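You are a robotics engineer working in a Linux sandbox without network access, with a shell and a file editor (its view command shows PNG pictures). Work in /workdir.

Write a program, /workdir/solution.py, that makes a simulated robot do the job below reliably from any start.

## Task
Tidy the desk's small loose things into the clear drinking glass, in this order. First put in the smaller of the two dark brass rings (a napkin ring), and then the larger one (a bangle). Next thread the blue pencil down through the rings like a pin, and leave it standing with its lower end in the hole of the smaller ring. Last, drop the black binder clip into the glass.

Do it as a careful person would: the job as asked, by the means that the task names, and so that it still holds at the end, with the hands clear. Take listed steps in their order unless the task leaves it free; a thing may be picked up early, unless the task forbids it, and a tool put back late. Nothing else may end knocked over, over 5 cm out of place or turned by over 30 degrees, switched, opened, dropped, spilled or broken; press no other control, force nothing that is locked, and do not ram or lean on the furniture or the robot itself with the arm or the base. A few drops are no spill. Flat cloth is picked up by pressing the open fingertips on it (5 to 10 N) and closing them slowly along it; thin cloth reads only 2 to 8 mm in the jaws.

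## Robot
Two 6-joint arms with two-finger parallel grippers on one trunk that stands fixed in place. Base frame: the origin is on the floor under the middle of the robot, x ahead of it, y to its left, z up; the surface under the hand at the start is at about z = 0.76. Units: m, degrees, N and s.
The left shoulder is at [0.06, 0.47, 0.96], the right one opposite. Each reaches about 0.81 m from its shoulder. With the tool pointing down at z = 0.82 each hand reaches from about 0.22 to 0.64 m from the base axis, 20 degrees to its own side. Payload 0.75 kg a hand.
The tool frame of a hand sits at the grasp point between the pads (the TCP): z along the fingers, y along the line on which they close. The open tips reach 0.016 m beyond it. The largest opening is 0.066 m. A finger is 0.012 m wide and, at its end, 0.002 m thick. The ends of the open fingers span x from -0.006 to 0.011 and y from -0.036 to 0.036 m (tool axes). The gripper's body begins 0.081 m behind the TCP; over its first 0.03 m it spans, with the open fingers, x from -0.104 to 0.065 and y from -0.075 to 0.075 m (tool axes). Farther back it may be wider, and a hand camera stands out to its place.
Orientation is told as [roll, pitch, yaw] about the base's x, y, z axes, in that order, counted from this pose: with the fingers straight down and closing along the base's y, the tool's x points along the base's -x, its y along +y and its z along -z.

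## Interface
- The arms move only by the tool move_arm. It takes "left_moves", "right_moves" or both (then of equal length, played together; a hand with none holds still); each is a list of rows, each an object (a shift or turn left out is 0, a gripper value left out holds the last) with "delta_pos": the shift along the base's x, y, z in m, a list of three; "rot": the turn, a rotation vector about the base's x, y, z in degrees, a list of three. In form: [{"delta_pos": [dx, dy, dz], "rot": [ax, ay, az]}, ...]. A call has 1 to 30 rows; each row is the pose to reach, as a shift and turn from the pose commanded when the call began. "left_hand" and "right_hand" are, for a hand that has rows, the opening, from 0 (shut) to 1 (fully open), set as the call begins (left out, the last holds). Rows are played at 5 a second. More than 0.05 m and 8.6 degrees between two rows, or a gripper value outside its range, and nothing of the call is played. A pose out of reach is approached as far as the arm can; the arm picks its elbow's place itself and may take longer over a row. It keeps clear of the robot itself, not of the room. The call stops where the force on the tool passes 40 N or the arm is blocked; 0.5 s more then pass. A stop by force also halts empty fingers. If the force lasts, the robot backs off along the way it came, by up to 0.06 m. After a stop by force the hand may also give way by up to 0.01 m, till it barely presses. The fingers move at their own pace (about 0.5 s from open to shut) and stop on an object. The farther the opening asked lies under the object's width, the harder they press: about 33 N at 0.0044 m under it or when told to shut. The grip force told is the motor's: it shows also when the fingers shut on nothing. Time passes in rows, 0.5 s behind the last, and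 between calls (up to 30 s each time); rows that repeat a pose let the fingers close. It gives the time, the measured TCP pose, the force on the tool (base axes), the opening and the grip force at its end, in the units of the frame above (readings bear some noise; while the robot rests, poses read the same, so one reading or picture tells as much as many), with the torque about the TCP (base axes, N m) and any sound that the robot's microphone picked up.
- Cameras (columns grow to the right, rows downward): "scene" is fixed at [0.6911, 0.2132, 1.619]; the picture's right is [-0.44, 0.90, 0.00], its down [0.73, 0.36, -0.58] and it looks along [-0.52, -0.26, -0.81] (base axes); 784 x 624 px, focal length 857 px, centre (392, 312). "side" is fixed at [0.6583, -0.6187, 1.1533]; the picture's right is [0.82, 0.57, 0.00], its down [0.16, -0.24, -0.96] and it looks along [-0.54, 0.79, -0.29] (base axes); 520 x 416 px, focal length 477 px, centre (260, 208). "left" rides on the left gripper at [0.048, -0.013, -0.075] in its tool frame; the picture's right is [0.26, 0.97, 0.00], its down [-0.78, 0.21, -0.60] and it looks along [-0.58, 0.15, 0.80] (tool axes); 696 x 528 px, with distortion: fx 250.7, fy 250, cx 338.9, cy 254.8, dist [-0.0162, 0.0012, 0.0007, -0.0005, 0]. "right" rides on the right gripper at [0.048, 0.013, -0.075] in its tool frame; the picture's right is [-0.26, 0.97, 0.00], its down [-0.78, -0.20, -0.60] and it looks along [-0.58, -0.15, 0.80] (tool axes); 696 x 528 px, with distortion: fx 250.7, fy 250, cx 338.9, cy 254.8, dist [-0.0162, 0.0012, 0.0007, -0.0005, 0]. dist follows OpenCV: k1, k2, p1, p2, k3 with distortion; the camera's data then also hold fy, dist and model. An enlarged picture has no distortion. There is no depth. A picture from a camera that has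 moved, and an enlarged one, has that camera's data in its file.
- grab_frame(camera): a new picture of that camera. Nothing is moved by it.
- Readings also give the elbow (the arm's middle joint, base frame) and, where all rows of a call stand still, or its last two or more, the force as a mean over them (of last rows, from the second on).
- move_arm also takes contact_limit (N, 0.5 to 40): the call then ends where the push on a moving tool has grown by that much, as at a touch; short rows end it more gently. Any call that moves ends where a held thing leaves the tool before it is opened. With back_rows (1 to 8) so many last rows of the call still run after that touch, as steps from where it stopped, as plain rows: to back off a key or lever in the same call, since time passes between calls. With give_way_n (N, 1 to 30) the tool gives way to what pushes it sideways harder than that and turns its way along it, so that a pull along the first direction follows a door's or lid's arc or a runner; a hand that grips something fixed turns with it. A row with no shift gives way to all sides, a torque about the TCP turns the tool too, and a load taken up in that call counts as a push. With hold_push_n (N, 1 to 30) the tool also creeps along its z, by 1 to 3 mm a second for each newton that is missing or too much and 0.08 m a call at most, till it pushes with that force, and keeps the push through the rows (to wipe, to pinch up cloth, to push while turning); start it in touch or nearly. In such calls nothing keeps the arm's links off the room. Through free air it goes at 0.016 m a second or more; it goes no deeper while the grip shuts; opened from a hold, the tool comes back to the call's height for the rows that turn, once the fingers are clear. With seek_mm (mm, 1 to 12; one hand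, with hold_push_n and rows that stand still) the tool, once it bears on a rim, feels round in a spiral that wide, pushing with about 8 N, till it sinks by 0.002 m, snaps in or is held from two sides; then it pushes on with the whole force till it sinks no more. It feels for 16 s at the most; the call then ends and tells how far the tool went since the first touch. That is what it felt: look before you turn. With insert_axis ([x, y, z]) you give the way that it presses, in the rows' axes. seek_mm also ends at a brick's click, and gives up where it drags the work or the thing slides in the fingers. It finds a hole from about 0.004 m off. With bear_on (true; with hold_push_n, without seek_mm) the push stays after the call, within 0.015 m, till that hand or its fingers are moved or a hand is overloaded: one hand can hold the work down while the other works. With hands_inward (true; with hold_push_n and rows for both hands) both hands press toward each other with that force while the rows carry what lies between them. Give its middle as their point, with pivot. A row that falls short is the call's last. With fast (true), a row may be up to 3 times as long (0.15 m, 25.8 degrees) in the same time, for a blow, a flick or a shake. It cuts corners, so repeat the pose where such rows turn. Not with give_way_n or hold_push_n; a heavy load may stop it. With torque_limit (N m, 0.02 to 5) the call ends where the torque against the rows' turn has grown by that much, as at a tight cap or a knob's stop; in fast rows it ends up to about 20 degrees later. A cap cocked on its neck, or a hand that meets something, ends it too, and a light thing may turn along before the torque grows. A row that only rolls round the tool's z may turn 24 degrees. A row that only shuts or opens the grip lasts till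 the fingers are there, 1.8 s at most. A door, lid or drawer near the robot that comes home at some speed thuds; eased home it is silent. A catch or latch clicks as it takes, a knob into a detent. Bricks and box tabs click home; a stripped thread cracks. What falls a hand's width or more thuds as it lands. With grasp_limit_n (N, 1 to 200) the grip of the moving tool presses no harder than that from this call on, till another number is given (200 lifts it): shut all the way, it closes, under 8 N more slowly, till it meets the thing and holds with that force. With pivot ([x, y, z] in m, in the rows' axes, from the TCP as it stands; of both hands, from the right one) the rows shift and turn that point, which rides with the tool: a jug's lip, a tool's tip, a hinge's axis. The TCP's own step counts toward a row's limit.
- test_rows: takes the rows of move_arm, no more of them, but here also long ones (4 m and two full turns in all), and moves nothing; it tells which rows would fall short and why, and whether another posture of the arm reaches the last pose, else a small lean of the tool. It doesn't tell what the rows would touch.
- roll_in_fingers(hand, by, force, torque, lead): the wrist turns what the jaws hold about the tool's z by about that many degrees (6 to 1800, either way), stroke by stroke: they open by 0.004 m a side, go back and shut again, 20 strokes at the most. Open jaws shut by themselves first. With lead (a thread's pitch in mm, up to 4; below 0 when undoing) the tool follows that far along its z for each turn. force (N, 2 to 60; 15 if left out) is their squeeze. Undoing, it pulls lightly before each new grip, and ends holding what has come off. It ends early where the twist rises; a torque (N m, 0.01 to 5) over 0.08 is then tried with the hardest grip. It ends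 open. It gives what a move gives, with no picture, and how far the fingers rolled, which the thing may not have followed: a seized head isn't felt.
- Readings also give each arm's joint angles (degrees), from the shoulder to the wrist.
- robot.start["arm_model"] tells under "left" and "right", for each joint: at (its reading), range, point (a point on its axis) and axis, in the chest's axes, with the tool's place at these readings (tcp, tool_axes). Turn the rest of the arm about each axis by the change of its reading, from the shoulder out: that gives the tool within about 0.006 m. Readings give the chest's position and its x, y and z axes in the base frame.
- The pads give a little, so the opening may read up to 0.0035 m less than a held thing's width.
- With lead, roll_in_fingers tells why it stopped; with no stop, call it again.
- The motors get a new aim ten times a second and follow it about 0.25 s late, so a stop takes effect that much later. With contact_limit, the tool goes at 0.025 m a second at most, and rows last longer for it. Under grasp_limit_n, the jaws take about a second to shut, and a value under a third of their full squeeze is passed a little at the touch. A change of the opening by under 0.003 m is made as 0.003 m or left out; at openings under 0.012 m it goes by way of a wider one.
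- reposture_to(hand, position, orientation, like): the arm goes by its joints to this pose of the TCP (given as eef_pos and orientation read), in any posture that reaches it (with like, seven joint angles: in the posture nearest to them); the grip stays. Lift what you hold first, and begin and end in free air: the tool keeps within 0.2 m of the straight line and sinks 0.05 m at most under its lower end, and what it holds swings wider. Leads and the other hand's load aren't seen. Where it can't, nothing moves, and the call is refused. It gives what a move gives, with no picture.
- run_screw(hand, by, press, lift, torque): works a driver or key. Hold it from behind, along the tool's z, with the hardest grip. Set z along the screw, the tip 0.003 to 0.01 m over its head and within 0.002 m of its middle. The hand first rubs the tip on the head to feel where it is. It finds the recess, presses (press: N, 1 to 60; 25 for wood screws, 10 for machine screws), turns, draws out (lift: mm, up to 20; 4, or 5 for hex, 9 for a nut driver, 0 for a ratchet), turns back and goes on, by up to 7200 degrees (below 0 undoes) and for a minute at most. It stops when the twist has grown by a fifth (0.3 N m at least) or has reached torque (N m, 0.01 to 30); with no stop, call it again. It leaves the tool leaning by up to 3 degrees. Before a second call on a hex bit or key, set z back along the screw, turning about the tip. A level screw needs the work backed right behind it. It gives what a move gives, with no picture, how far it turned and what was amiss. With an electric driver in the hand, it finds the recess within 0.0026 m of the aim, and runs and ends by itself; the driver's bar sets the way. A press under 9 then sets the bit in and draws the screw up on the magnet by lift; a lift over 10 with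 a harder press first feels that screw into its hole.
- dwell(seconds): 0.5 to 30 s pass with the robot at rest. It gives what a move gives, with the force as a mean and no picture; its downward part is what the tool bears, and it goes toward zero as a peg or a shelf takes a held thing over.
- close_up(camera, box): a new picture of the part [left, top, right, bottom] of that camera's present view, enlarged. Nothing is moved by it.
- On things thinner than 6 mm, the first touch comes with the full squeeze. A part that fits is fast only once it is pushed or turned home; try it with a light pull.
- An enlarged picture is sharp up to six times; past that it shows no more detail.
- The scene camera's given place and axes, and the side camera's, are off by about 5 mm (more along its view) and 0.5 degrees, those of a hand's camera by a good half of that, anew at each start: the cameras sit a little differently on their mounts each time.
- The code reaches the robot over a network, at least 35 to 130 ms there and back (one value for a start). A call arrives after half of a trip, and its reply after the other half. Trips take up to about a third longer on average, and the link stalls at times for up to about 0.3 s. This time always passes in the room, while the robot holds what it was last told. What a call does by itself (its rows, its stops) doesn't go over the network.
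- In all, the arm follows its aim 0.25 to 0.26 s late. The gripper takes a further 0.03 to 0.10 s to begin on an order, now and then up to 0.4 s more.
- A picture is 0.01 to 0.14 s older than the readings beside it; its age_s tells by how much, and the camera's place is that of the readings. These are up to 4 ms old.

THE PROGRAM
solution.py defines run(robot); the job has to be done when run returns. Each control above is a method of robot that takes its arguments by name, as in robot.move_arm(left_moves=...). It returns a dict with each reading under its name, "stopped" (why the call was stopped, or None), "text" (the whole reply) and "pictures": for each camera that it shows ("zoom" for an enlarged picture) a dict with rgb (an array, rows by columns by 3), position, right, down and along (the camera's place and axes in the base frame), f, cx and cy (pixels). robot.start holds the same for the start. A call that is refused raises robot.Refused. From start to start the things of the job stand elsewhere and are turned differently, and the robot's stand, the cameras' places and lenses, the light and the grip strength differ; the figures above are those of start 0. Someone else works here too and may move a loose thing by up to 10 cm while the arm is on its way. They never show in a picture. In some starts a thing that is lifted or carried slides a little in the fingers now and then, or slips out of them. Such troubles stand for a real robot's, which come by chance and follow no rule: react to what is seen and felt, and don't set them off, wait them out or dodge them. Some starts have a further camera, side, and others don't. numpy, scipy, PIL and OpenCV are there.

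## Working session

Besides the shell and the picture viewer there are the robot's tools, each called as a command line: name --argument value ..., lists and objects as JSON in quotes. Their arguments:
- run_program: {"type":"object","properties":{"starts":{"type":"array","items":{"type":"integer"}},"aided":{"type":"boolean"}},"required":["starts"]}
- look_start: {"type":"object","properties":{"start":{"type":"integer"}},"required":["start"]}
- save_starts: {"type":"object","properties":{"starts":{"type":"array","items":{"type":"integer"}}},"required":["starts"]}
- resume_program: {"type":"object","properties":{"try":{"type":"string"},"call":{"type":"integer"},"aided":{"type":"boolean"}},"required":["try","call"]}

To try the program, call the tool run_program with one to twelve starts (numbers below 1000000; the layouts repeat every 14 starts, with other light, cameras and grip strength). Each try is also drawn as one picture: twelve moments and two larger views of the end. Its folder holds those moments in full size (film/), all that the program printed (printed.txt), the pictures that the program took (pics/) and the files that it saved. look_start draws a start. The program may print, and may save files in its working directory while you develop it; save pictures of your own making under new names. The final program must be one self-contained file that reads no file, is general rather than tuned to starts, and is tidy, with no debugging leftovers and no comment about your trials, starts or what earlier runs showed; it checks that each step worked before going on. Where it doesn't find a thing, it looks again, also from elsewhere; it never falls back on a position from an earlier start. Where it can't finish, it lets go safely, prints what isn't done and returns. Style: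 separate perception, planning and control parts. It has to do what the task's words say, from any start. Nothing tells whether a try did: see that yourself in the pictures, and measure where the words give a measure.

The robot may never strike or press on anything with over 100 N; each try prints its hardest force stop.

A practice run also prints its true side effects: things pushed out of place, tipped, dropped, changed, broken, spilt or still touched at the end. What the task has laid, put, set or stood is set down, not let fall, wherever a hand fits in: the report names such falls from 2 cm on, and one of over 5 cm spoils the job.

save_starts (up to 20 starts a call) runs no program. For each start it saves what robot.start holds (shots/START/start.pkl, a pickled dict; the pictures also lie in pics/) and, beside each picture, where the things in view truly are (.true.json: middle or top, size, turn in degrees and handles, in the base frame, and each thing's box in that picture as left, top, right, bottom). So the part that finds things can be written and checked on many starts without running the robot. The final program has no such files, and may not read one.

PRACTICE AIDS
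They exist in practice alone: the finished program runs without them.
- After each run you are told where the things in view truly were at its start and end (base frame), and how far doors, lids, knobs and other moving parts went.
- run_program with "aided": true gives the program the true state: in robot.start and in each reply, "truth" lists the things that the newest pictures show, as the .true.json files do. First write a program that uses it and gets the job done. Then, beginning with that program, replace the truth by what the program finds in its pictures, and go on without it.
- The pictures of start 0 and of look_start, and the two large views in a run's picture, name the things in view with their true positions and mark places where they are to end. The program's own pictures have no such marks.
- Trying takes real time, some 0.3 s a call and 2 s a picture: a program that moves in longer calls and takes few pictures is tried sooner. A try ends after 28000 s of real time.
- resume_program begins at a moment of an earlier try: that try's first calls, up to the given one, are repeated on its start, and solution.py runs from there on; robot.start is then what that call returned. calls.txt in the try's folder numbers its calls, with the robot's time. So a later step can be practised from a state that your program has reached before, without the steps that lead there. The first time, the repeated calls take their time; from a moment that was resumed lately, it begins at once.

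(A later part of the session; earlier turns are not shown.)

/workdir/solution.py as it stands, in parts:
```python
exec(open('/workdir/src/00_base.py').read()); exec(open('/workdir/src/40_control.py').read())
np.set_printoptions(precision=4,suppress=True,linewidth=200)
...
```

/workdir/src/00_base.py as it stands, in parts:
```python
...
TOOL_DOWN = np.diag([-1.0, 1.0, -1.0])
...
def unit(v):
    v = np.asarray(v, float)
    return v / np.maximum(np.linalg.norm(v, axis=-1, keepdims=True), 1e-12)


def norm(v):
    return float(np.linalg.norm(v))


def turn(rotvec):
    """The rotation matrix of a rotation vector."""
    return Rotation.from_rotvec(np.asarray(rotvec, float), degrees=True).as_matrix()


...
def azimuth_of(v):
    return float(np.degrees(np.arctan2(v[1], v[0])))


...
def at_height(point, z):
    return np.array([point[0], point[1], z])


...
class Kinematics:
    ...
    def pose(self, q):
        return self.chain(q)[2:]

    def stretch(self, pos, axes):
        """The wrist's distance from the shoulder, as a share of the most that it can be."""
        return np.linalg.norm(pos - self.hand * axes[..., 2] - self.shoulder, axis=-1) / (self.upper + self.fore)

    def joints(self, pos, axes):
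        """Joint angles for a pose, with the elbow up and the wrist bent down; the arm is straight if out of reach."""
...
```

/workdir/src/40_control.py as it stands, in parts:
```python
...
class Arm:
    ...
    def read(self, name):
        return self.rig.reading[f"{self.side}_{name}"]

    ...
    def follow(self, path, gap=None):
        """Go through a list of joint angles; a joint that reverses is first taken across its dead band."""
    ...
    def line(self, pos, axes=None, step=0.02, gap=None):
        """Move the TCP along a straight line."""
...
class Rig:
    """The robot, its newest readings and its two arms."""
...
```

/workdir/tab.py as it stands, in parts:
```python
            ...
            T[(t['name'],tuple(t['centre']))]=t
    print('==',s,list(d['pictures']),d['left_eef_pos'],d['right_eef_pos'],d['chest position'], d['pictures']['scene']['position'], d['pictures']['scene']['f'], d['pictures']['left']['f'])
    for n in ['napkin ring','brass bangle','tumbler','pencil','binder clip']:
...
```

run_program --starts '[4]' --aided true

```text
start 4: the program ran to its end; ended at 241 s after 257 calls; force stops 0; side effects: none; picture: runs/011_start4/film.png
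truly, at the start (base frame, m): napkin ring middle [0.333, -0.12, 0.766], turned -119.0 degrees; tumbler middle [0.33, 0.1, 0.806], turned -90.0 degrees; brass bangle middle [0.37, -0.009, 0.766], turned -115.0 degrees; pencil middle [0.314, 0.17, 0.764], turned 174.0 degrees; binder clip middle [0.472, -0.007, 0.768], turned 180.0 degrees; letter middle [0.41, -0.345, 0.787], its own corners [[0.273, -0.268, 0.79], [0.301, -0.455, 0.77], [0.547, -0.422, 0.789], [0.518, -0.235, 0.766]], 100% lying open; stapled manual middle [0.425, -0.31, 0.763], turned -82.0 degrees; lid middle [0.575, 0.13, 0.844], turned -90.0 degrees; lid middle [0.54, 0.07, 0.799], turned -90.0 degrees; usb stick middle [0.54, -0.1, 0.764], turned -20.0 degrees; monitor middle [0.7, -0.115, 0.975], turned -88.0 degrees; vitamin bottle middle [0.575, 0.13, 0.804], turned -90.0 degrees; balm jar middle [0.54, 0.07, 0.781], turned -90.0 degrees; keyboard middle [0.445, -0.425, 0.778], turned -52.0 degrees; lid middle [0.67, 0.19, 0.879], turned -90.0 degrees; file folder middle [0.55, 0.402, 0.798], turned 58.0 degrees
truly, at the end (base frame, m): napkin ring middle [0.333, -0.12, 0.766], turned -119.0 degrees; tumbler middle [0.329, 0.1, 0.806], turned -78.0 degrees; brass bangle middle [0.33, 0.101, 0.835], turned -112.0 degrees; pencil middle [0.314, 0.17, 0.764], turned 174.0 degrees; binder clip middle [0.472, -0.007, 0.768], turned 180.0 degrees; lid middle [0.54, 0.07, 0.799], turned -90.0 degrees; lid middle [0.575, 0.13, 0.844], turned -90.0 degrees; balm jar middle [0.54, 0.07, 0.781], turned -90.0 degrees; vitamin bottle middle [0.575, 0.13, 0.804], turned -90.0 degrees; usb stick middle [0.54, -0.1, 0.764], turned -20.0 degrees; glasses case middle [0.65, 0.07, 0.78], turned -80.0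 degrees; lid middle [0.67, 0.19, 0.879], turned -90.0 degrees; ink bottle middle [0.67, 0.19, 0.821], turned -90.0 degrees; file folder middle [0.47, 0.45, 0.764], turned -30.0 degrees; stapled report middle [0.5, 0.42, 0.773], turned -70.0 degrees; file folder middle [0.51, 0.426, 0.781], turned 14.0 degrees
gap 0.0349 [ 0.3709 -0.0067  0.7771]
0 held [0.331, 0.101, 0.857] 31 -113.0 -> [0.331, 0.101, 0.832] 61 -108.0 glass [0.33, 0.1, 0.806] -90.0
1 held [0.326, 0.1, 0.856] 42 -104.0 -> [0.327, 0.101, 0.835] 42 -108.0 glass [0.327, 0.101, 0.806] -78.0
2 held [0.33, 0.101, 0.835] 44 -112.0 -> [0.33, 0.101, 0.835] 44 -112.0 glass [0.329, 0.1, 0.806] -78.0
3 held [0.33, 0.101, 0.835] 44 -112.0 -> [0.33, 0.101, 0.835] 44 -112.0 glass [0.329, 0.1, 0.806] -78.0
4 held [0.33, 0.101, 0.835] 44 -112.0 -> [0.33, 0.101, 0.835] 44 -112.0 glass [0.329, 0.1, 0.806] -78.0
5 held [0.33, 0.101, 0.835] 44 -112.0 -> [0.33, 0.101, 0.835] 44 -112.0 glass [0.329, 0.1, 0.806] -78.0
6 held [0.33, 0.101, 0.835] 44 -112.0 -> [0.33, 0.101, 0.835] 44 -112.0 glass [0.329, 0.1, 0.806] -78.0
7 held [0.33, 0.101, 0.835] 44 -112.0 -> [0.33, 0.101, 0.835] 44 -112.0 glass [0.329, 0.1, 0.806] -78.0
8 held [0.33, 0.101, 0.835] 44 -112.0 -> [0.33, 0.101, 0.835] 44 -112.0 glass [0.329, 0.1, 0.806] -78.0
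[[2.1448 3.005  3.9344 5.5669]
 [1.0296 1.774  2.0987 4.777 ]]
```

View /workdir/runs/011_start4/film.png

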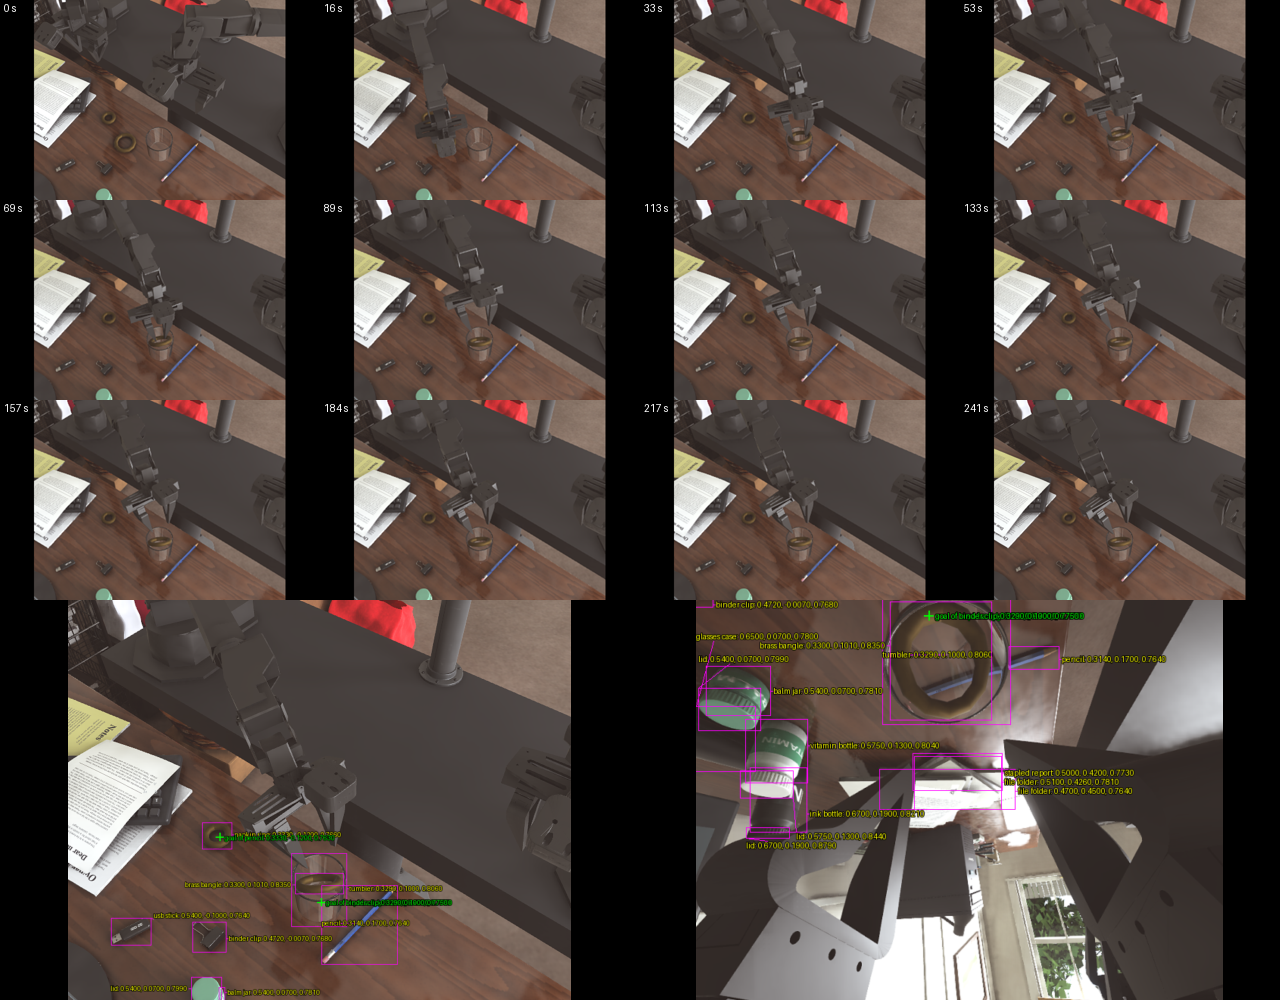

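```bash
cd /workdir; ls runs/011_start4 runs/011_start4/pics | head -50; sed -n 1,60p runs/011_start4/calls.txt | cut -c1-200
```

```text
runs/011_start4:
calls.txt
film
film.png
pics
printed.txt
solution.py

runs/011_start4/pics:
000_left.json
000_left.png
000_right.json
000_right.png
000_scene.json
000_scene.png
000_side.json
000_side.png
025_right.json
025_right.png
033_right.json
033_right.png
035_right.json
035_right.png
051_right.json
051_right.png
065_right.json
065_right.png
068_right.json
068_right.png
082_right.json
082_right.png
097_right.json
097_right.png
099_right.json
099_right.png
114_right.json
114_right.png
128_right.json
128_right.png
130_right.json
130_right.png
147_right.json
147_right.png
160_right.json
160_right.png
163_right.json
163_right.png
177_right.json
177_right.png
189_right.json
1 2.6 s move_arm
2 5.3 s move_arm
3 7.1 s move_arm
4 7.9 s move_arm
5 8.8 s move_arm
6 9.6 s move_arm
7 10.4 s move_arm
8 11.2 s move_arm
9 12.3 s move_arm
10 13.1 s move_arm
11 13.9 s move_arm
12 14.8 s move_arm
13 15.6 s move_arm
14 16.4 s move_arm
15 22.3 s move_arm
16 23.9 s move_arm
17 25.9 s move_arm
18 27.9 s move_arm
19 28.8 s move_arm
20 28.9 s grab_frame
21 29.7 s move_arm
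22 30.6 s move_arm
23 31.4 s move_arm
24 32.2 s move_arm
25 33.1 s move_arm
26 33.9 s move_arm
27 34.0 s grab_frame
28 35.3 s move_arm
29 35.4 s grab_frame
30 36.2 s move_arm
31 37.1 s move_arm
32 38.4 s move_arm
33 39.2 s move_arm
34 40.1 s move_arm
35 40.9 s move_arm
36 47.4 s move_arm
37 49.4 s move_arm
38 50.6 s move_arm
39 51.5 s move_arm
40 52.3 s move_arm
41 53.1 s move_arm
42 53.2 s grab_frame
43 54.1 s move_arm
44 54.9 s move_arm
45 55.9 s move_arm
46 56.7 s move_arm
47 57.5 s move_arm
48 58.5 s move_arm
49 59.3 s move_arm
50 60.1 s move_arm
51 61.0 s move_arm
52 61.8 s move_arm
53 62.6 s move_arm
54 63.5 s move_arm
55 63.6 s grab_frame
56 65.0 s move_arm
57 65.2 s grab_frame
58 66.0 s move_arm
59 66.8 s move_arm
60 67.7 s move_arm
```

```bash
cd /workdir; cat > dev/collect.py <<'E'
exec(open('/workdir/src/00_base.py').read()); exec(open('/workdir/src/40_control.py').read())
import pickle
np.set_printoptions(precision=4,suppress=True,linewidth=200)
def thing(r,n):
    for t in r['truth']:
        if t['name']==n: return t
def tool(az,lean):
    return turn([0,0,az])@turn([0,-lean,0])@TOOL_DOWN
def jgo(A,pos,R,gap=None):
    q0=A.q; q1=A.kin.joints(pos,R)
    s=np.linspace(0,1,201)[:,None]; P,X=A.kin.pose(q0+s*(q1-q0))
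    L=np.linalg.norm(np.diff(P,axis=0),axis=1).sum(); T=np.linalg.norm(Rotation.from_matrix(X[1:]@np.swapaxes(X[:-1],1,2)).as_rotvec(degrees=True),axis=1).sum()
    n=int(max(L/0.025,T/5))+1
    A.follow(q0+np.linspace(0,1,n+1)[1:,None]*(q1-q0),gap)
def pull(A,pos,R):
    pos=pos.copy()
    while A.kin.stretch(pos,R)>0.975: pos[:2]-=0.005*unit((pos-A.kin.shoulder)[:2])
    return pos
def run(robot):
    rig=Rig(robot); L,Rr=rig.arms.values(); out=[]
    rng=np.random.default_rng(int(abs(L.pos[0])*1e5))
    truth={}
    def keep(tag,cam,r,key):
        p=r['pictures'][key]; A=rig.arms.get(cam)
        for t in r.get('truth',[]): truth[t['name']]=t
        q={k:v for k,v in p.items() if k!='rgb'}; q['png']=cv2.imencode('.png',p['rgb'])[1]
        out.append(dict(tag=tag,cam=cam,pic=q,truth=r.get('truth'),tcp=A and A.pos,axes=A and A.axes,gap=A and A.gap)); return p
    def shot(tag,cam): return keep(tag,cam,robot.grab_frame(camera=cam),cam)
    def zoom(tag,cam,box): return keep(tag,cam,robot.close_up(camera=cam,box=[int(b) for b in box]),'zoom')
    for cam in robot.start['pictures']: keep('start',cam,robot.start,cam)
    for tag,x in (('near',0.31),('far',0.47)):
        for A,s in ((L,1),(Rr,-1)): jgo(A,np.array([x,0.2*s,1.04]),TOOL_DOWN)
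        for cam in ('left','right','scene'): shot(tag,cam)
    for A in (L,Rr): zoom('tips',A.side,[200,100,490,320])
    def park(A): jgo(A,np.array([0.30,0.42*np.sign(A.kin.shoulder[1]),1.06]),TOOL_DOWN)
    park(L);park(Rr)
    for cam in robot.start['pictures']:
        if cam in('scene','side'): shot('park',cam)
    for name in ('napkin ring','brass bangle','binder clip','pencil','tumbler'):
        t=truth[name]; c=np.array(t['centre'])
        A=min((L,Rr),key=lambda a:norm(c-a.kin.shoulder))
        g=np.array(truth['tumbler']['centre'])
        az=azimuth_of(c-A.kin.shoulder)+rng.uniform(-40,40)
        top=0.852 if name=='tumbler' else 0.766
        lean=0
        while A.kin.stretch(at_height(c,top+0.05),tool(az,lean))>0.97 and lean<30: lean+=5
        R=tool(az,lean)
        gap={'napkin ring':0,'brass bangle':0.012,'binder clip':0.05,'pencil':0.03,'tumbler':0.015}[name]
        jgo(A,pull(A,at_height(c,1.0),R),R,gap)
        A.line(pull(A,at_height(c,max(top+0.13,0.9)),R)); shot('high '+name,A.side)
        c=np.array(truth[name]['centre']); g=np.array(truth['tumbler']['centre'])
        if name=='tumbler' or norm((c-g)[:2])>0.1:
            A.line(pull(A,at_height(c,top+0.05),R)); shot('low '+name,A.side)
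        if name in('binder clip','pencil'): zoom('zoom '+name,A.side,[200,20,490,240])
        A.line(pull(A,at_height(c,1.0),R)); park(A)
    pickle.dump(out,open('data.pkl','wb'))
E
cp dev/collect.py solution.py
```

```text
(no output)
```

run_program --starts '[14,15,16,17,18,19,20]' --aided true

```text
start 14: the program ran to its end; ended at 82 s after 53 calls; force stops 0; side effects: none; picture: runs/012_start14/film.png
truly, at the start (base frame, m): napkin ring middle [0.239, -0.02, 0.766], turned 6.0 degrees; tumbler middle [0.391, 0.005, 0.806], turned 66.0 degrees; brass bangle middle [0.275, -0.122, 0.766], turned 121.0 degrees; pencil middle [0.239, 0.182, 0.764], turned 73.0 degrees; binder clip middle [0.484, -0.068, 0.768], turned 14.0 degrees; monitor middle [0.7, -0.215, 0.975], turned -88.0 degrees; lid middle [0.54, -0.03, 0.799], turned -90.0 degrees; usb stick middle [0.54, -0.2, 0.764], turned -20.0 degrees; lid middle [0.575, 0.03, 0.844], turned -90.0 degrees; balm jar middle [0.54, -0.03, 0.781], turned -90.0 degrees; letter middle [0.41, -0.445, 0.787], its own corners [[0.273, -0.368, 0.79], [0.301, -0.555, 0.77], [0.547, -0.522, 0.789], [0.518, -0.335, 0.766]], 100% lying open; stapled manual middle [0.425, -0.41, 0.763], turned -82.0 degrees; vitamin bottle middle [0.575, 0.03, 0.804], turned -90.0 degrees
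truly, at the end (base frame, m): napkin ring middle [0.239, -0.02, 0.766], turned 6.0 degrees; tumbler middle [0.347, 0.054, 0.806], turned 65.0 degrees; brass bangle middle [0.275, -0.122, 0.766], turned 121.0 degrees; pencil middle [0.239, 0.182, 0.764], turned 73.0 degrees; binder clip middle [0.484, -0.068, 0.768], turned 14.0 degrees; letter middle [0.41, -0.445, 0.787], its own corners [[0.273, -0.368, 0.79], [0.301, -0.555, 0.77], [0.547, -0.522, 0.789], [0.518, -0.335, 0.766]], 100% lying open; stapled manual middle [0.425, -0.41, 0.763], turned -82.0 degrees; keyboard middle [0.445, -0.525, 0.778], turned -52.0 degrees; file folder middle [0.47, 0.35, 0.764], turned -30.0 degrees; file folder middle [0.51, 0.326, 0.781], turned 14.0 degrees; keyboard enter key middle [0.486, -0.572, 0.786], slid to -0.0 (shut 0.0, open 0.003); stapled report middle [0.5, 0.32, 0.773], turned -70.0 degrees; letter middle [0.55, 0.32, 0.803], its own corners [[0.374, 0.313, 0.803], [0.512, 0.148, 0.803], [0.726, 0.327, 0.803], [0.587, 0.492, 0.803]], 100% lying open; stapled report middle [0.54, 0.32, 0.79], turned -30.0 degrees; file folder middle [0.55, 0.302, 0.798], turned 58.0 degrees; keyboard print key middle [0.551, -0.563, 0.786], slid to -0.0 (shut 0.0, open 0.003)
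truly, parts that move: keyboard enter key slides from 0 (shut) to 3 (open) mm: -0 at the start, -0 to -0 on the way, -0 at the end; keyboard print key slides from 0 (shut) to 3 (open) mm: -0 at the start, -0 to -0 on the way, -0 at the end

start 15: the program ran to its end; ended at 79 s after 53 calls; force stops 0; side effects: none; picture: runs/012_start15/film.png
truly, at the start (base frame, m): napkin ring middle [0.239, -0.064, 0.766], turned 177.0 degrees; tumbler middle [0.328, 0.035, 0.806], turned 72.0 degrees; brass bangle middle [0.459, 0.037, 0.766], turned 16.0 degrees; pencil middle [0.374, 0.234, 0.764], turned -179.0 degrees; binder clip middle [0.418, -0.116, 0.768], turned 176.0 degrees; lid middle [0.575, 0.13, 0.844], turned -90.0 degrees; lid middle [0.54, 0.07, 0.799], turned -90.0 degrees; vitamin bottle middle [0.575, 0.13, 0.804], turned -90.0 degrees; usb stick middle [0.54, -0.1, 0.764], turned -20.0 degrees; balm jar middle [0.54, 0.07, 0.781], turned -90.0 degrees; lid middle [0.67, 0.19, 0.879], turned -90.0 degrees; monitor middle [0.7, -0.115, 0.975], turned -88.0 degrees; stapled manual middle [0.425, -0.31, 0.763], turned -82.0 degrees; letter middle [0.41, -0.345, 0.787], its own corners [[0.273, -0.268, 0.79], [0.301, -0.455, 0.77], [0.547, -0.422, 0.789], [0.518, -0.235, 0.766]], 100% lying open; file folder middle [0.55, 0.402, 0.798], turned 58.0 degrees; stapled report middle [0.5, 0.42, 0.773], turned -70.0 degrees
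truly, at the end (base frame, m): napkin ring middle [0.239, -0.064, 0.766], turned 177.0 degrees; tumbler middle [0.328, 0.035, 0.806], turned 72.0 degrees; brass bangle middle [0.459, 0.037, 0.766], turned 16.0 degrees; pencil middle [0.374, 0.234, 0.764], turned -179.0 degrees; binder clip middle [0.418, -0.116, 0.768], turned 176.0 degrees; letter middle [0.41, -0.345, 0.787], its own corners [[0.273, -0.268, 0.79], [0.301, -0.455, 0.77], [0.547, -0.422, 0.789], [0.518, -0.235, 0.766]], 100% lying open; keyboard middle [0.445, -0.425, 0.778], turned -52.0 degrees; keyboard enter key middle [0.485, -0.472, 0.786], slid to -0.0 (shut 0.0, open 0.003); stapled manual middle [0.425, -0.31, 0.763], turned -82.0 degrees; legal pad middle [0.37, -0.58, 0.763], turned 10.0 degrees; file folder middle [0.47, 0.45, 0.764], turned -30.0 degrees; file folder middle [0.51, 0.426, 0.781], turned 14.0 degrees; stapled report middle [0.5, 0.42, 0.773], turned -70.0 degrees; letter middle [0.55, 0.42, 0.803], its own corners [[0.374, 0.413, 0.803], [0.513, 0.248, 0.803], [0.726, 0.427, 0.803], [0.588, 0.592, 0.803]], 100% lying open; stapled report middle [0.54, 0.42, 0.79], turned -30.0 degrees; file folder middle [0.55, 0.402, 0.798], turned 58.0 degrees
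truly, parts that move: monitor power key slides from 0 (shut) to 3 (open) mm: -0 at the start, -0 to -0 on the way, -0 at the end; keyboard enter key slides from 0 (shut) to 3 (open) mm: -0 at the start, -0 to -0 on the way, -0 at the end; keyboard print key slides from 0 (shut) to 3 (open) mm: -0 at the start, -0 to -0 on the way, -0 at the end

start 16: the program ran to its end; ended at 75 s after 51 calls; force stops 0; side effects: none; picture: runs/012_start16/film.png
truly, at the start (base frame, m): napkin ring middle [0.265, 0.001, 0.766], turned 59.0 degrees; tumbler middle [0.418, 0.05, 0.806], turned 180.0 degrees; brass bangle middle [0.271, -0.223, 0.766], turned -155.0 degrees; pencil middle [0.404, 0.125, 0.764], turned 177.0 degrees; binder clip middle [0.52, -0.136, 0.768], turned -154.0 degrees; lid middle [0.575, 0.03, 0.844], turned -90.0 degrees; monitor middle [0.7, -0.215, 0.975], turned -88.0 degrees; lid middle [0.54, -0.03, 0.799], turned -90.0 degrees; vitamin bottle middle [0.575, 0.03, 0.804], turned -90.0 degrees; balm jar middle [0.54, -0.03, 0.781], turned -90.0 degrees; usb stick middle [0.54, -0.2, 0.764], turned -20.0 degrees; letter middle [0.41, -0.445, 0.787], its own corners [[0.273, -0.368, 0.79], [0.301, -0.555, 0.77], [0.547, -0.522, 0.789], [0.518, -0.335, 0.766]], 100% lying open; lid middle [0.67, 0.09, 0.879], turned -90.0 degrees; stapled manual middle [0.425, -0.41, 0.763], turned -82.0 degrees
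truly, at the end (base frame, m): napkin ring middle [0.265, 0.001, 0.766], turned 59.0 degrees; tumbler middle [0.418, 0.05, 0.806], turned 180.0 degrees; brass bangle middle [0.271, -0.223, 0.766], turned -155.0 degrees; pencil middle [0.404, 0.125, 0.764], turned 177.0 degrees; binder clip middle [0.466, -0.078, 0.768], turned -142.0 degrees; letter middle [0.41, -0.445, 0.787], its own corners [[0.273, -0.368, 0.79], [0.301, -0.555, 0.77], [0.547, -0.522, 0.789], [0.518, -0.335, 0.766]], 100% lying open; stapled manual middle [0.425, -0.41, 0.763], turned -82.0 degrees; keyboard middle [0.445, -0.525, 0.778], turned -52.0 degrees; file folder middle [0.47, 0.35, 0.764], turned -30.0 degrees; file folder middle [0.51, 0.326, 0.781], turned 14.0 degrees; keyboard enter key middle [0.485, -0.572, 0.786], slid to -0.0 (shut 0.0, open 0.003); stapled report middle [0.5, 0.32, 0.773], turned -70.0 degrees; letter middle [0.55, 0.32, 0.803], its own corners [[0.374, 0.313, 0.803], [0.513, 0.148, 0.803], [0.726, 0.327, 0.803], [0.588, 0.492, 0.803]], 100% lying open; stapled report middle [0.54, 0.32, 0.79], turned -30.0 degrees; file folder middle [0.55, 0.302, 0.798], turned 58.0 degrees; keyboard print key middle [0.551, -0.563, 0.786], slid to -0.0 (shut 0.0, open 0.003)
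truly, parts that move: keyboard enter key slides from 0 (shut) to 3 (open) mm: -0 at the start, -0 to -0 on the way, -0 at the end; keyboard print key slides from 0 (shut) to 3 (open) mm: -0 at the start, -0 to -0 on the way, -0 at the end

start 17: the program ran to its end; ended at 84 s after 53 calls; force stops 0; side effects: none; picture: runs/012_start17/film.png
truly, at the start (base frame, m): napkin ring middle [0.337, -0.112, 0.766], turned -177.0 degrees; tumbler middle [0.396, 0.072, 0.806], turned 77.0 degrees; brass bangle middle [0.422, -0.054, 0.766], turned -98.0 degrees; pencil middle [0.272, 0.172, 0.764], turned -104.0 degrees; binder clip middle [0.53, 0.008, 0.768], turned -166.0 degrees; lid middle [0.575, 0.13, 0.844], turned -90.0 degrees; lid middle [0.54, 0.07, 0.799], turned -90.0 degrees; balm jar middle [0.54, 0.07, 0.781], turned -90.0 degrees; vitamin bottle middle [0.575, 0.13, 0.804], turned -90.0 degrees; lid middle [0.67, 0.19, 0.879], turned -90.0 degrees; letter middle [0.41, -0.345, 0.787], its own corners [[0.273, -0.268, 0.79], [0.301, -0.455, 0.77], [0.547, -0.422, 0.789], [0.518, -0.235, 0.766]], 100% lying open; usb stick middle [0.54, -0.1, 0.764], turned -20.0 degrees; stapled manual middle [0.425, -0.31, 0.763], turned -82.0 degrees; ink bottle middle [0.67, 0.19, 0.821], turned -90.0 degrees; glasses case middle [0.65, 0.07, 0.78], turned -80.0 degrees; monitor middle [0.7, -0.115, 0.975], turned -88.0 degrees
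truly, at the end (base frame, m): napkin ring middle [0.337, -0.112, 0.766], turned -177.0 degrees; tumbler middle [0.396, 0.072, 0.806], turned 77.0 degrees; brass bangle middle [0.422, -0.054, 0.766], turned -98.0 degrees; pencil middle [0.272, 0.172, 0.764], turned -104.0 degrees; binder clip middle [0.53, 0.008, 0.768], turned -166.0 degrees; letter middle [0.41, -0.345, 0.787], its own corners [[0.273, -0.268, 0.79], [0.301, -0.455, 0.77], [0.547, -0.422, 0.789], [0.518, -0.235, 0.766]], 100% lying open; keyboard middle [0.445, -0.425, 0.778], turned -52.0 degrees; keyboard enter key middle [0.486, -0.472, 0.786], slid to -0.0 (shut 0.0, open 0.003); stapled manual middle [0.425, -0.31, 0.763], turned -82.0 degrees; file folder middle [0.47, 0.45, 0.764], turned -30.0 degrees; legal pad middle [0.37, -0.58, 0.763], turned 10.0 degrees; file folder middle [0.51, 0.426, 0.781], turned 14.0 degrees; stapled report middle [0.5, 0.42, 0.773], turned -70.0 degrees; letter middle [0.55, 0.42, 0.803], its own corners [[0.374, 0.413, 0.803], [0.512, 0.248, 0.803], [0.726, 0.427, 0.803], [0.587, 0.592, 0.803]], 100% lying open; stapled report middle [0.54, 0.42, 0.79], turned -30.0 degrees; file folder middle [0.55, 0.402, 0.798], turned 58.0 degrees
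truly, parts that move: monitor power key slides from 0 (shut) to 3 (open) mm: -0 at the start, -0 to -0 on the way, -0 at the end; keyboard enter key slides from 0 (shut) to 3 (open) mm: -0 at the start, -0 to -0 on the way, -0 at the end

start 18: the program ran to its end; ended at 79 s after 51 calls; force stops 0; side effects: none; picture: runs/012_start18/film.png
truly, at the start (base frame, m): napkin ring middle [0.333, -0.12, 0.766], turned -119.0 degrees; tumbler middle [0.33, 0.1, 0.806], turned -90.0 degrees; brass bangle middle [0.37, -0.009, 0.766], turned -115.0 degrees; pencil middle [0.314, 0.17, 0.764], turned 174.0 degrees; binder clip middle [0.472, -0.007, 0.768], turned 180.0 degrees; lid middle [0.575, 0.13, 0.844], turned -90.0 degrees; lid middle [0.54, 0.07, 0.799], turned -90.0 degrees; vitamin bottle middle [0.575, 0.13, 0.804], turned -90.0 degrees; balm jar middle [0.54, 0.07, 0.781], turned -90.0 degrees; lid middle [0.67, 0.19, 0.879], turned -90.0 degrees; letter middle [0.41, -0.345, 0.787], its own corners [[0.273, -0.268, 0.79], [0.301, -0.455, 0.77], [0.547, -0.422, 0.789], [0.518, -0.235, 0.766]], 100% lying open; file folder middle [0.55, 0.402, 0.798], turned 58.0 degrees; stapled manual middle [0.425, -0.31, 0.763], turned -82.0 degrees; stapled report middle [0.5, 0.42, 0.773], turned -70.0 degrees; letter middle [0.55, 0.42, 0.803], its own corners [[0.374, 0.413, 0.803], [0.513, 0.248, 0.803], [0.726, 0.427, 0.803], [0.588, 0.592, 0.803]], 100% lying open; file folder middle [0.51, 0.426, 0.781], turned 14.0 degrees
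truly, at the end (base frame, m): napkin ring middle [0.333, -0.12, 0.766], turned -119.0 degrees; tumbler middle [0.33, 0.1, 0.806], turned -90.0 degrees; brass bangle middle [0.37, -0.009, 0.766], turned -115.0 degrees; pencil middle [0.314, 0.17, 0.764], turned 174.0 degrees; binder clip middle [0.535, -0.031, 0.768], turned 150.0 degrees; letter middle [0.41, -0.345, 0.787], its own corners [[0.273, -0.268, 0.79], [0.301, -0.455, 0.77], [0.547, -0.422, 0.789], [0.518, -0.235, 0.766]], 100% lying open; keyboard middle [0.445, -0.425, 0.778], turned -52.0 degrees; file folder middle [0.47, 0.45, 0.764], turned -30.0 degrees; keyboard enter key middle [0.485, -0.472, 0.786], slid to -0.0 (shut 0.0, open 0.003); file folder middle [0.51, 0.426, 0.781], turned 14.0 degrees; stapled report middle [0.5, 0.42, 0.773], turned -70.0 degrees; stapled manual middle [0.425, -0.31, 0.763], turned -82.0 degrees; legal pad middle [0.37, -0.58, 0.763], turned 10.0 degrees; letter middle [0.55, 0.42, 0.803], its own corners [[0.374, 0.413, 0.803], [0.513, 0.248, 0.803], [0.726, 0.427, 0.803], [0.588, 0.592, 0.803]], 100% lying open; file folder middle [0.55, 0.402, 0.798], turned 58.0 degrees; keyboard print key middle [0.551, -0.463, 0.786], slid to -0.0 (shut 0.0, open 0.003)
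truly, parts that move: monitor power key slides from 0 (shut) to 3 (open) mm: -0 at the start, -0 to -0 on the way, -0 at the end; keyboard enter key slides from 0 (shut) to 3 (open) mm: -0 at the start, -0 to -0 on the way, -0 at the end; keyboard print key slides from 0 (shut) to 3 (open) mm: -0 at the start, -0 to -0 on the way, -0 at the end

start 19: the program ran to its end; ended at 77 s after 51 calls; force stops 0; side effects: none; picture: runs/012_start19/film.png
truly, at the start (base frame, m): napkin ring middle [0.394, -0.091, 0.766], turned -115.0 degrees; tumbler middle [0.43, 0.0, 0.806], turned -90.0 degrees; brass bangle middle [0.506, -0.208, 0.766], turned 36.0 degrees; pencil middle [0.392, 0.098, 0.764], turned -30.0 degrees; binder clip middle [0.512, -0.068, 0.768], turned 87.0 degrees; lid middle [0.675, 0.03, 0.844], turned -90.0 degrees; lid middle [0.64, -0.03, 0.799], turned -90.0 degrees; letter middle [0.51, -0.445, 0.787], its own corners [[0.373, -0.368, 0.79], [0.401, -0.555, 0.77], [0.647, -0.522, 0.789], [0.618, -0.335, 0.766]], 100% lying open; balm jar middle [0.64, -0.03, 0.781], turned -90.0 degrees; stapled manual middle [0.525, -0.41, 0.763], turned -82.0 degrees; vitamin bottle middle [0.675, 0.03, 0.804], turned -90.0 degrees; usb stick middle [0.64, -0.2, 0.764], turned -20.0 degrees; stapled report middle [0.6, 0.32, 0.773], turned -70.0 degrees; monitor middle [0.8, -0.215, 0.975], turned -88.0 degrees; file folder middle [0.61, 0.326, 0.781], turned 14.0 degrees; file folder middle [0.57, 0.35, 0.764], turned -30.0 degrees
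truly, at the end (base frame, m): napkin ring middle [0.394, -0.091, 0.766], turned -115.0 degrees; tumbler middle [0.43, 0.0, 0.806], turned -90.0 degrees; brass bangle middle [0.506, -0.208, 0.766], turned 36.0 degrees; pencil middle [0.392, 0.098, 0.764], turned -30.0 degrees; binder clip middle [0.512, -0.068, 0.768], turned 87.0 degrees; letter middle [0.51, -0.445, 0.787], its own corners [[0.373, -0.368, 0.79], [0.401, -0.555, 0.77], [0.647, -0.522, 0.789], [0.618, -0.335, 0.766]], 100% lying open; stapled manual middle [0.525, -0.41, 0.763], turned -82.0 degrees; keyboard middle [0.545, -0.525, 0.778], turned -52.0 degrees; file folder middle [0.57, 0.35, 0.764], turned -30.0 degrees; keyboard enter key middle [0.586, -0.572, 0.786], slid to -0.0 (shut 0.0, open 0.003); file folder middle [0.61, 0.326, 0.781], turned 14.0 degrees; stapled report middle [0.6, 0.32, 0.773], turned -70.0 degrees; legal pad middle [0.47, -0.68, 0.763], turned 10.0 degrees
truly, parts that move: keyboard enter key slides from 0 (shut) to 3 (open) mm: -0 at the start, -0 to -0 on the way, -0 at the end

start 20: the program ran to its end; ended at 71 s after 51 calls; force stops 0; side effects: none; picture: runs/012_start20/film.png
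truly, at the start (base frame, m): napkin ring middle [0.244, -0.13, 0.766], turned -100.0 degrees; tumbler middle [0.329, 0.085, 0.806], turned -99.0 degrees; brass bangle middle [0.447, -0.111, 0.766], turned -78.0 degrees; pencil middle [0.247, 0.237, 0.764], turned -82.0 degrees; binder clip middle [0.405, 0.052, 0.768], turned 3.0 degrees; lid middle [0.575, 0.13, 0.844], turned -90.0 degrees; lid middle [0.54, 0.07, 0.799], turned -90.0 degrees; vitamin bottle middle [0.575, 0.13, 0.804], turned -90.0 degrees; balm jar middle [0.54, 0.07, 0.781], turned -90.0 degrees; letter middle [0.41, -0.345, 0.787], its own corners [[0.273, -0.268, 0.79], [0.301, -0.455, 0.77], [0.547, -0.422, 0.789], [0.518, -0.235, 0.766]], 100% lying open; lid middle [0.67, 0.19, 0.879], turned -90.0 degrees; stapled manual middle [0.425, -0.31, 0.763], turned -82.0 degrees; monitor middle [0.7, -0.115, 0.975], turned -88.0 degrees; usb stick middle [0.54, -0.1, 0.764], turned -20.0 degrees; file folder middle [0.55, 0.402, 0.798], turned 58.0 degrees; stapled report middle [0.5, 0.42, 0.773], turned -70.0 degrees
truly, at the end (base frame, m): napkin ring middle [0.244, -0.13, 0.766], turned -100.0 degrees; tumbler middle [0.329, 0.085, 0.806], turned -99.0 degrees; brass bangle middle [0.447, -0.111, 0.766], turned -78.0 degrees; pencil middle [0.255, 0.176, 0.764], turned -82.0 degrees; binder clip middle [0.405, 0.052, 0.768], turned 3.0 degrees; letter middle [0.41, -0.345, 0.787], its own corners [[0.273, -0.268, 0.79], [0.301, -0.455, 0.77], [0.547, -0.422, 0.789], [0.518, -0.235, 0.766]], 100% lying open; keyboard middle [0.445, -0.425, 0.778], turned -52.0 degrees; keyboard enter key middle [0.486, -0.472, 0.786], slid to -0.0 (shut 0.0, open 0.003); stapled manual middle [0.425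, -0.31, 0.763], turned -82.0 degrees; legal pad middle [0.37, -0.58, 0.763], turned 10.0 degrees; file folder middle [0.47, 0.45, 0.764], turned -30.0 degrees; file folder middle [0.51, 0.426, 0.781], turned 14.0 degrees; stapled report middle [0.5, 0.42, 0.773], turned -70.0 degrees; letter middle [0.55, 0.42, 0.803], its own corners [[0.374, 0.413, 0.803], [0.512, 0.248, 0.803], [0.726, 0.427, 0.803], [0.587, 0.592, 0.803]], 100% lying open; stapled report middle [0.54, 0.42, 0.79], turned -30.0 degrees; file folder middle [0.55, 0.402, 0.798], turned 58.0 degrees
truly, parts that move: monitor power key slides from 0 (shut) to 3 (open) mm: -0 at the start, -0 to -0 on the way, -0 at the end; keyboard enter key slides from 0 (shut) to 3 (open) mm: -0 at the start, -0 to -0 on the way, -0 at the end; keyboard print key slides from 0 (shut) to 3 (open) mm: -0 at the start, -0 to -0 on the way, -0 at the end
```

```bash
ls /workdir/runs
```

```text
002_start4
003_start4
004_start4
005_start4
006_start4
006_start5
007_start0
008_start0
008_start4
009_start7
010_start4
011_start4
012_start14
012_start15
012_start16
012_start17
012_start18
012_start19
012_start20
```

```bash
cd /workdir; cat > dev/data.py <<'E'
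import pickle,glob,cv2,numpy as np
NAMES={'napkin ring':'ring','brass bangle':'bangle','tumbler':'glass','pencil':'pencil','binder clip':'clip'}
def load(path):
    D=pickle.load(open(path,'rb'))
    for d in D: d['pic']['rgb']=cv2.imdecode(d['pic']['png'],1)
    return D
def sheet(imgs,out,cols,w):
    t=[cv2.resize(i,(w,int(w*i.shape[0]/i.shape[1])),interpolation=cv2.INTER_AREA) for i in imgs]
    h=max(i.shape[0] for i in t); t=[np.pad(i,((0,h-i.shape[0]),(0,0),(0,0))) for i in t]
    while len(t)%cols: t.append(np.zeros_like(t[0]))
    cv2.imwrite(out,np.vstack([np.hstack(t[i:i+cols]) for i in range(0,len(t),cols)])[...,::-1])
E
python3 - <<'E'
import sys; sys.path.insert(0,'dev')
from data import *
for s in (14,16,18,20):
    D=load(f'runs/012_start{s}/data.pkl'); last={}
    for d in D:
        for t in d['truth'] or []:
            if t['name'] in NAMES:
                if t['name'] in last and np.linalg.norm(np.subtract(last[t['name']][0],t['centre']))>0.004: print(s,t['name'],last[t['name']],'->',t['centre'],d['tag'],d['cam'])
                last[t['name']]=(t['centre'],d['tag'])
D=load('runs/012_start15/data.pkl')
print([(d['tag'],d['cam']) for d in D]); print({k:v for k,v in D[4]['pic'].items() if k not in('png','rgb')}); print({k:v for k,v in D[10]['pic'].items() if k not in('png','rgb')})
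sheet([d['pic']['rgb'] for d in D[4:13]],'v/a.png',3,600)
sheet([d['pic']['rgb'] for d in D[14:]],'v/b.png',4,480)
E
```

```text
14 tumbler ([0.391, 0.005, 0.806], 'low brass bangle') -> [0.383, 0.014, 0.806] high binder clip right
14 tumbler ([0.383, 0.014, 0.806], 'high binder clip') -> [0.347, 0.054, 0.806] low binder clip right
16 binder clip ([0.52, -0.136, 0.768], 'high binder clip') -> [0.483, -0.096, 0.768] low binder clip right
16 binder clip ([0.482, -0.096, 0.768], 'zoom binder clip') -> [0.466, -0.078, 0.768] high pencil left
18 binder clip ([0.472, -0.007, 0.768], 'high binder clip') -> [0.514, -0.023, 0.768] low binder clip right
18 binder clip ([0.514, -0.023, 0.768], 'low binder clip') -> [0.522, -0.026, 0.768] zoom binder clip right
18 binder clip ([0.522, -0.026, 0.768], 'zoom binder clip') -> [0.535, -0.031, 0.768] high pencil left
20 pencil ([0.247, 0.235, 0.764], 'low pencil') -> [0.248, 0.227, 0.764] zoom pencil left
20 pencil ([0.248, 0.227, 0.764], 'zoom pencil') -> [0.255, 0.176, 0.764] high tumbler left
[('start', 'scene'), ('start', 'right'), ('start', 'left'), ('start', 'side'), ('near', 'left'), ('near', 'right'), ('near', 'scene'), ('far', 'left'), ('far', 'right'), ('far', 'scene'), ('tips', 'left'), ('tips', 'right'), ('park', 'scene'), ('park', 'side'), ('high napkin ring', 'right'), ('low napkin ring', 'right'), ('high brass bangle', 'left'), ('low brass bangle', 'left'), ('high binder clip', 'right'), ('low binder clip', 'right'), ('zoom binder clip', 'right'), ('high pencil', 'left'), ('low pencil', 'left'), ('zoom pencil', 'left'), ('high tumbler', 'left'), ('low tumbler', 'left')]
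{'position': array([0.2616, 0.1879, 1.1147]), 'right': array([-0.2579,  0.9661,  0.0051]), 'down': array([0.775 , 0.2037, 0.5982]), 'along': array([ 0.5769,  0.1583, -0.8014]), 'f': 250.7, 'cx': 338.9, 'cy': 254.8, 'fy': 250.0, 'dist': array([-0.0162,  0.0012,  0.0007, -0.0005,  0.    ]), 'model': 'radial', 'age_s': 0.024}
{'position': array([0.4227, 0.1879, 1.1094]), 'right': array([-0.2532,  0.9674, -0.0011]), 'down': array([0.7788, 0.2045, 0.593 ]), 'along': array([ 0.5738,  0.1493, -0.8052]), 'f': 587.9, 'cx': 332.8, 'cy': 369.3, 'age_s': 0.023}
```

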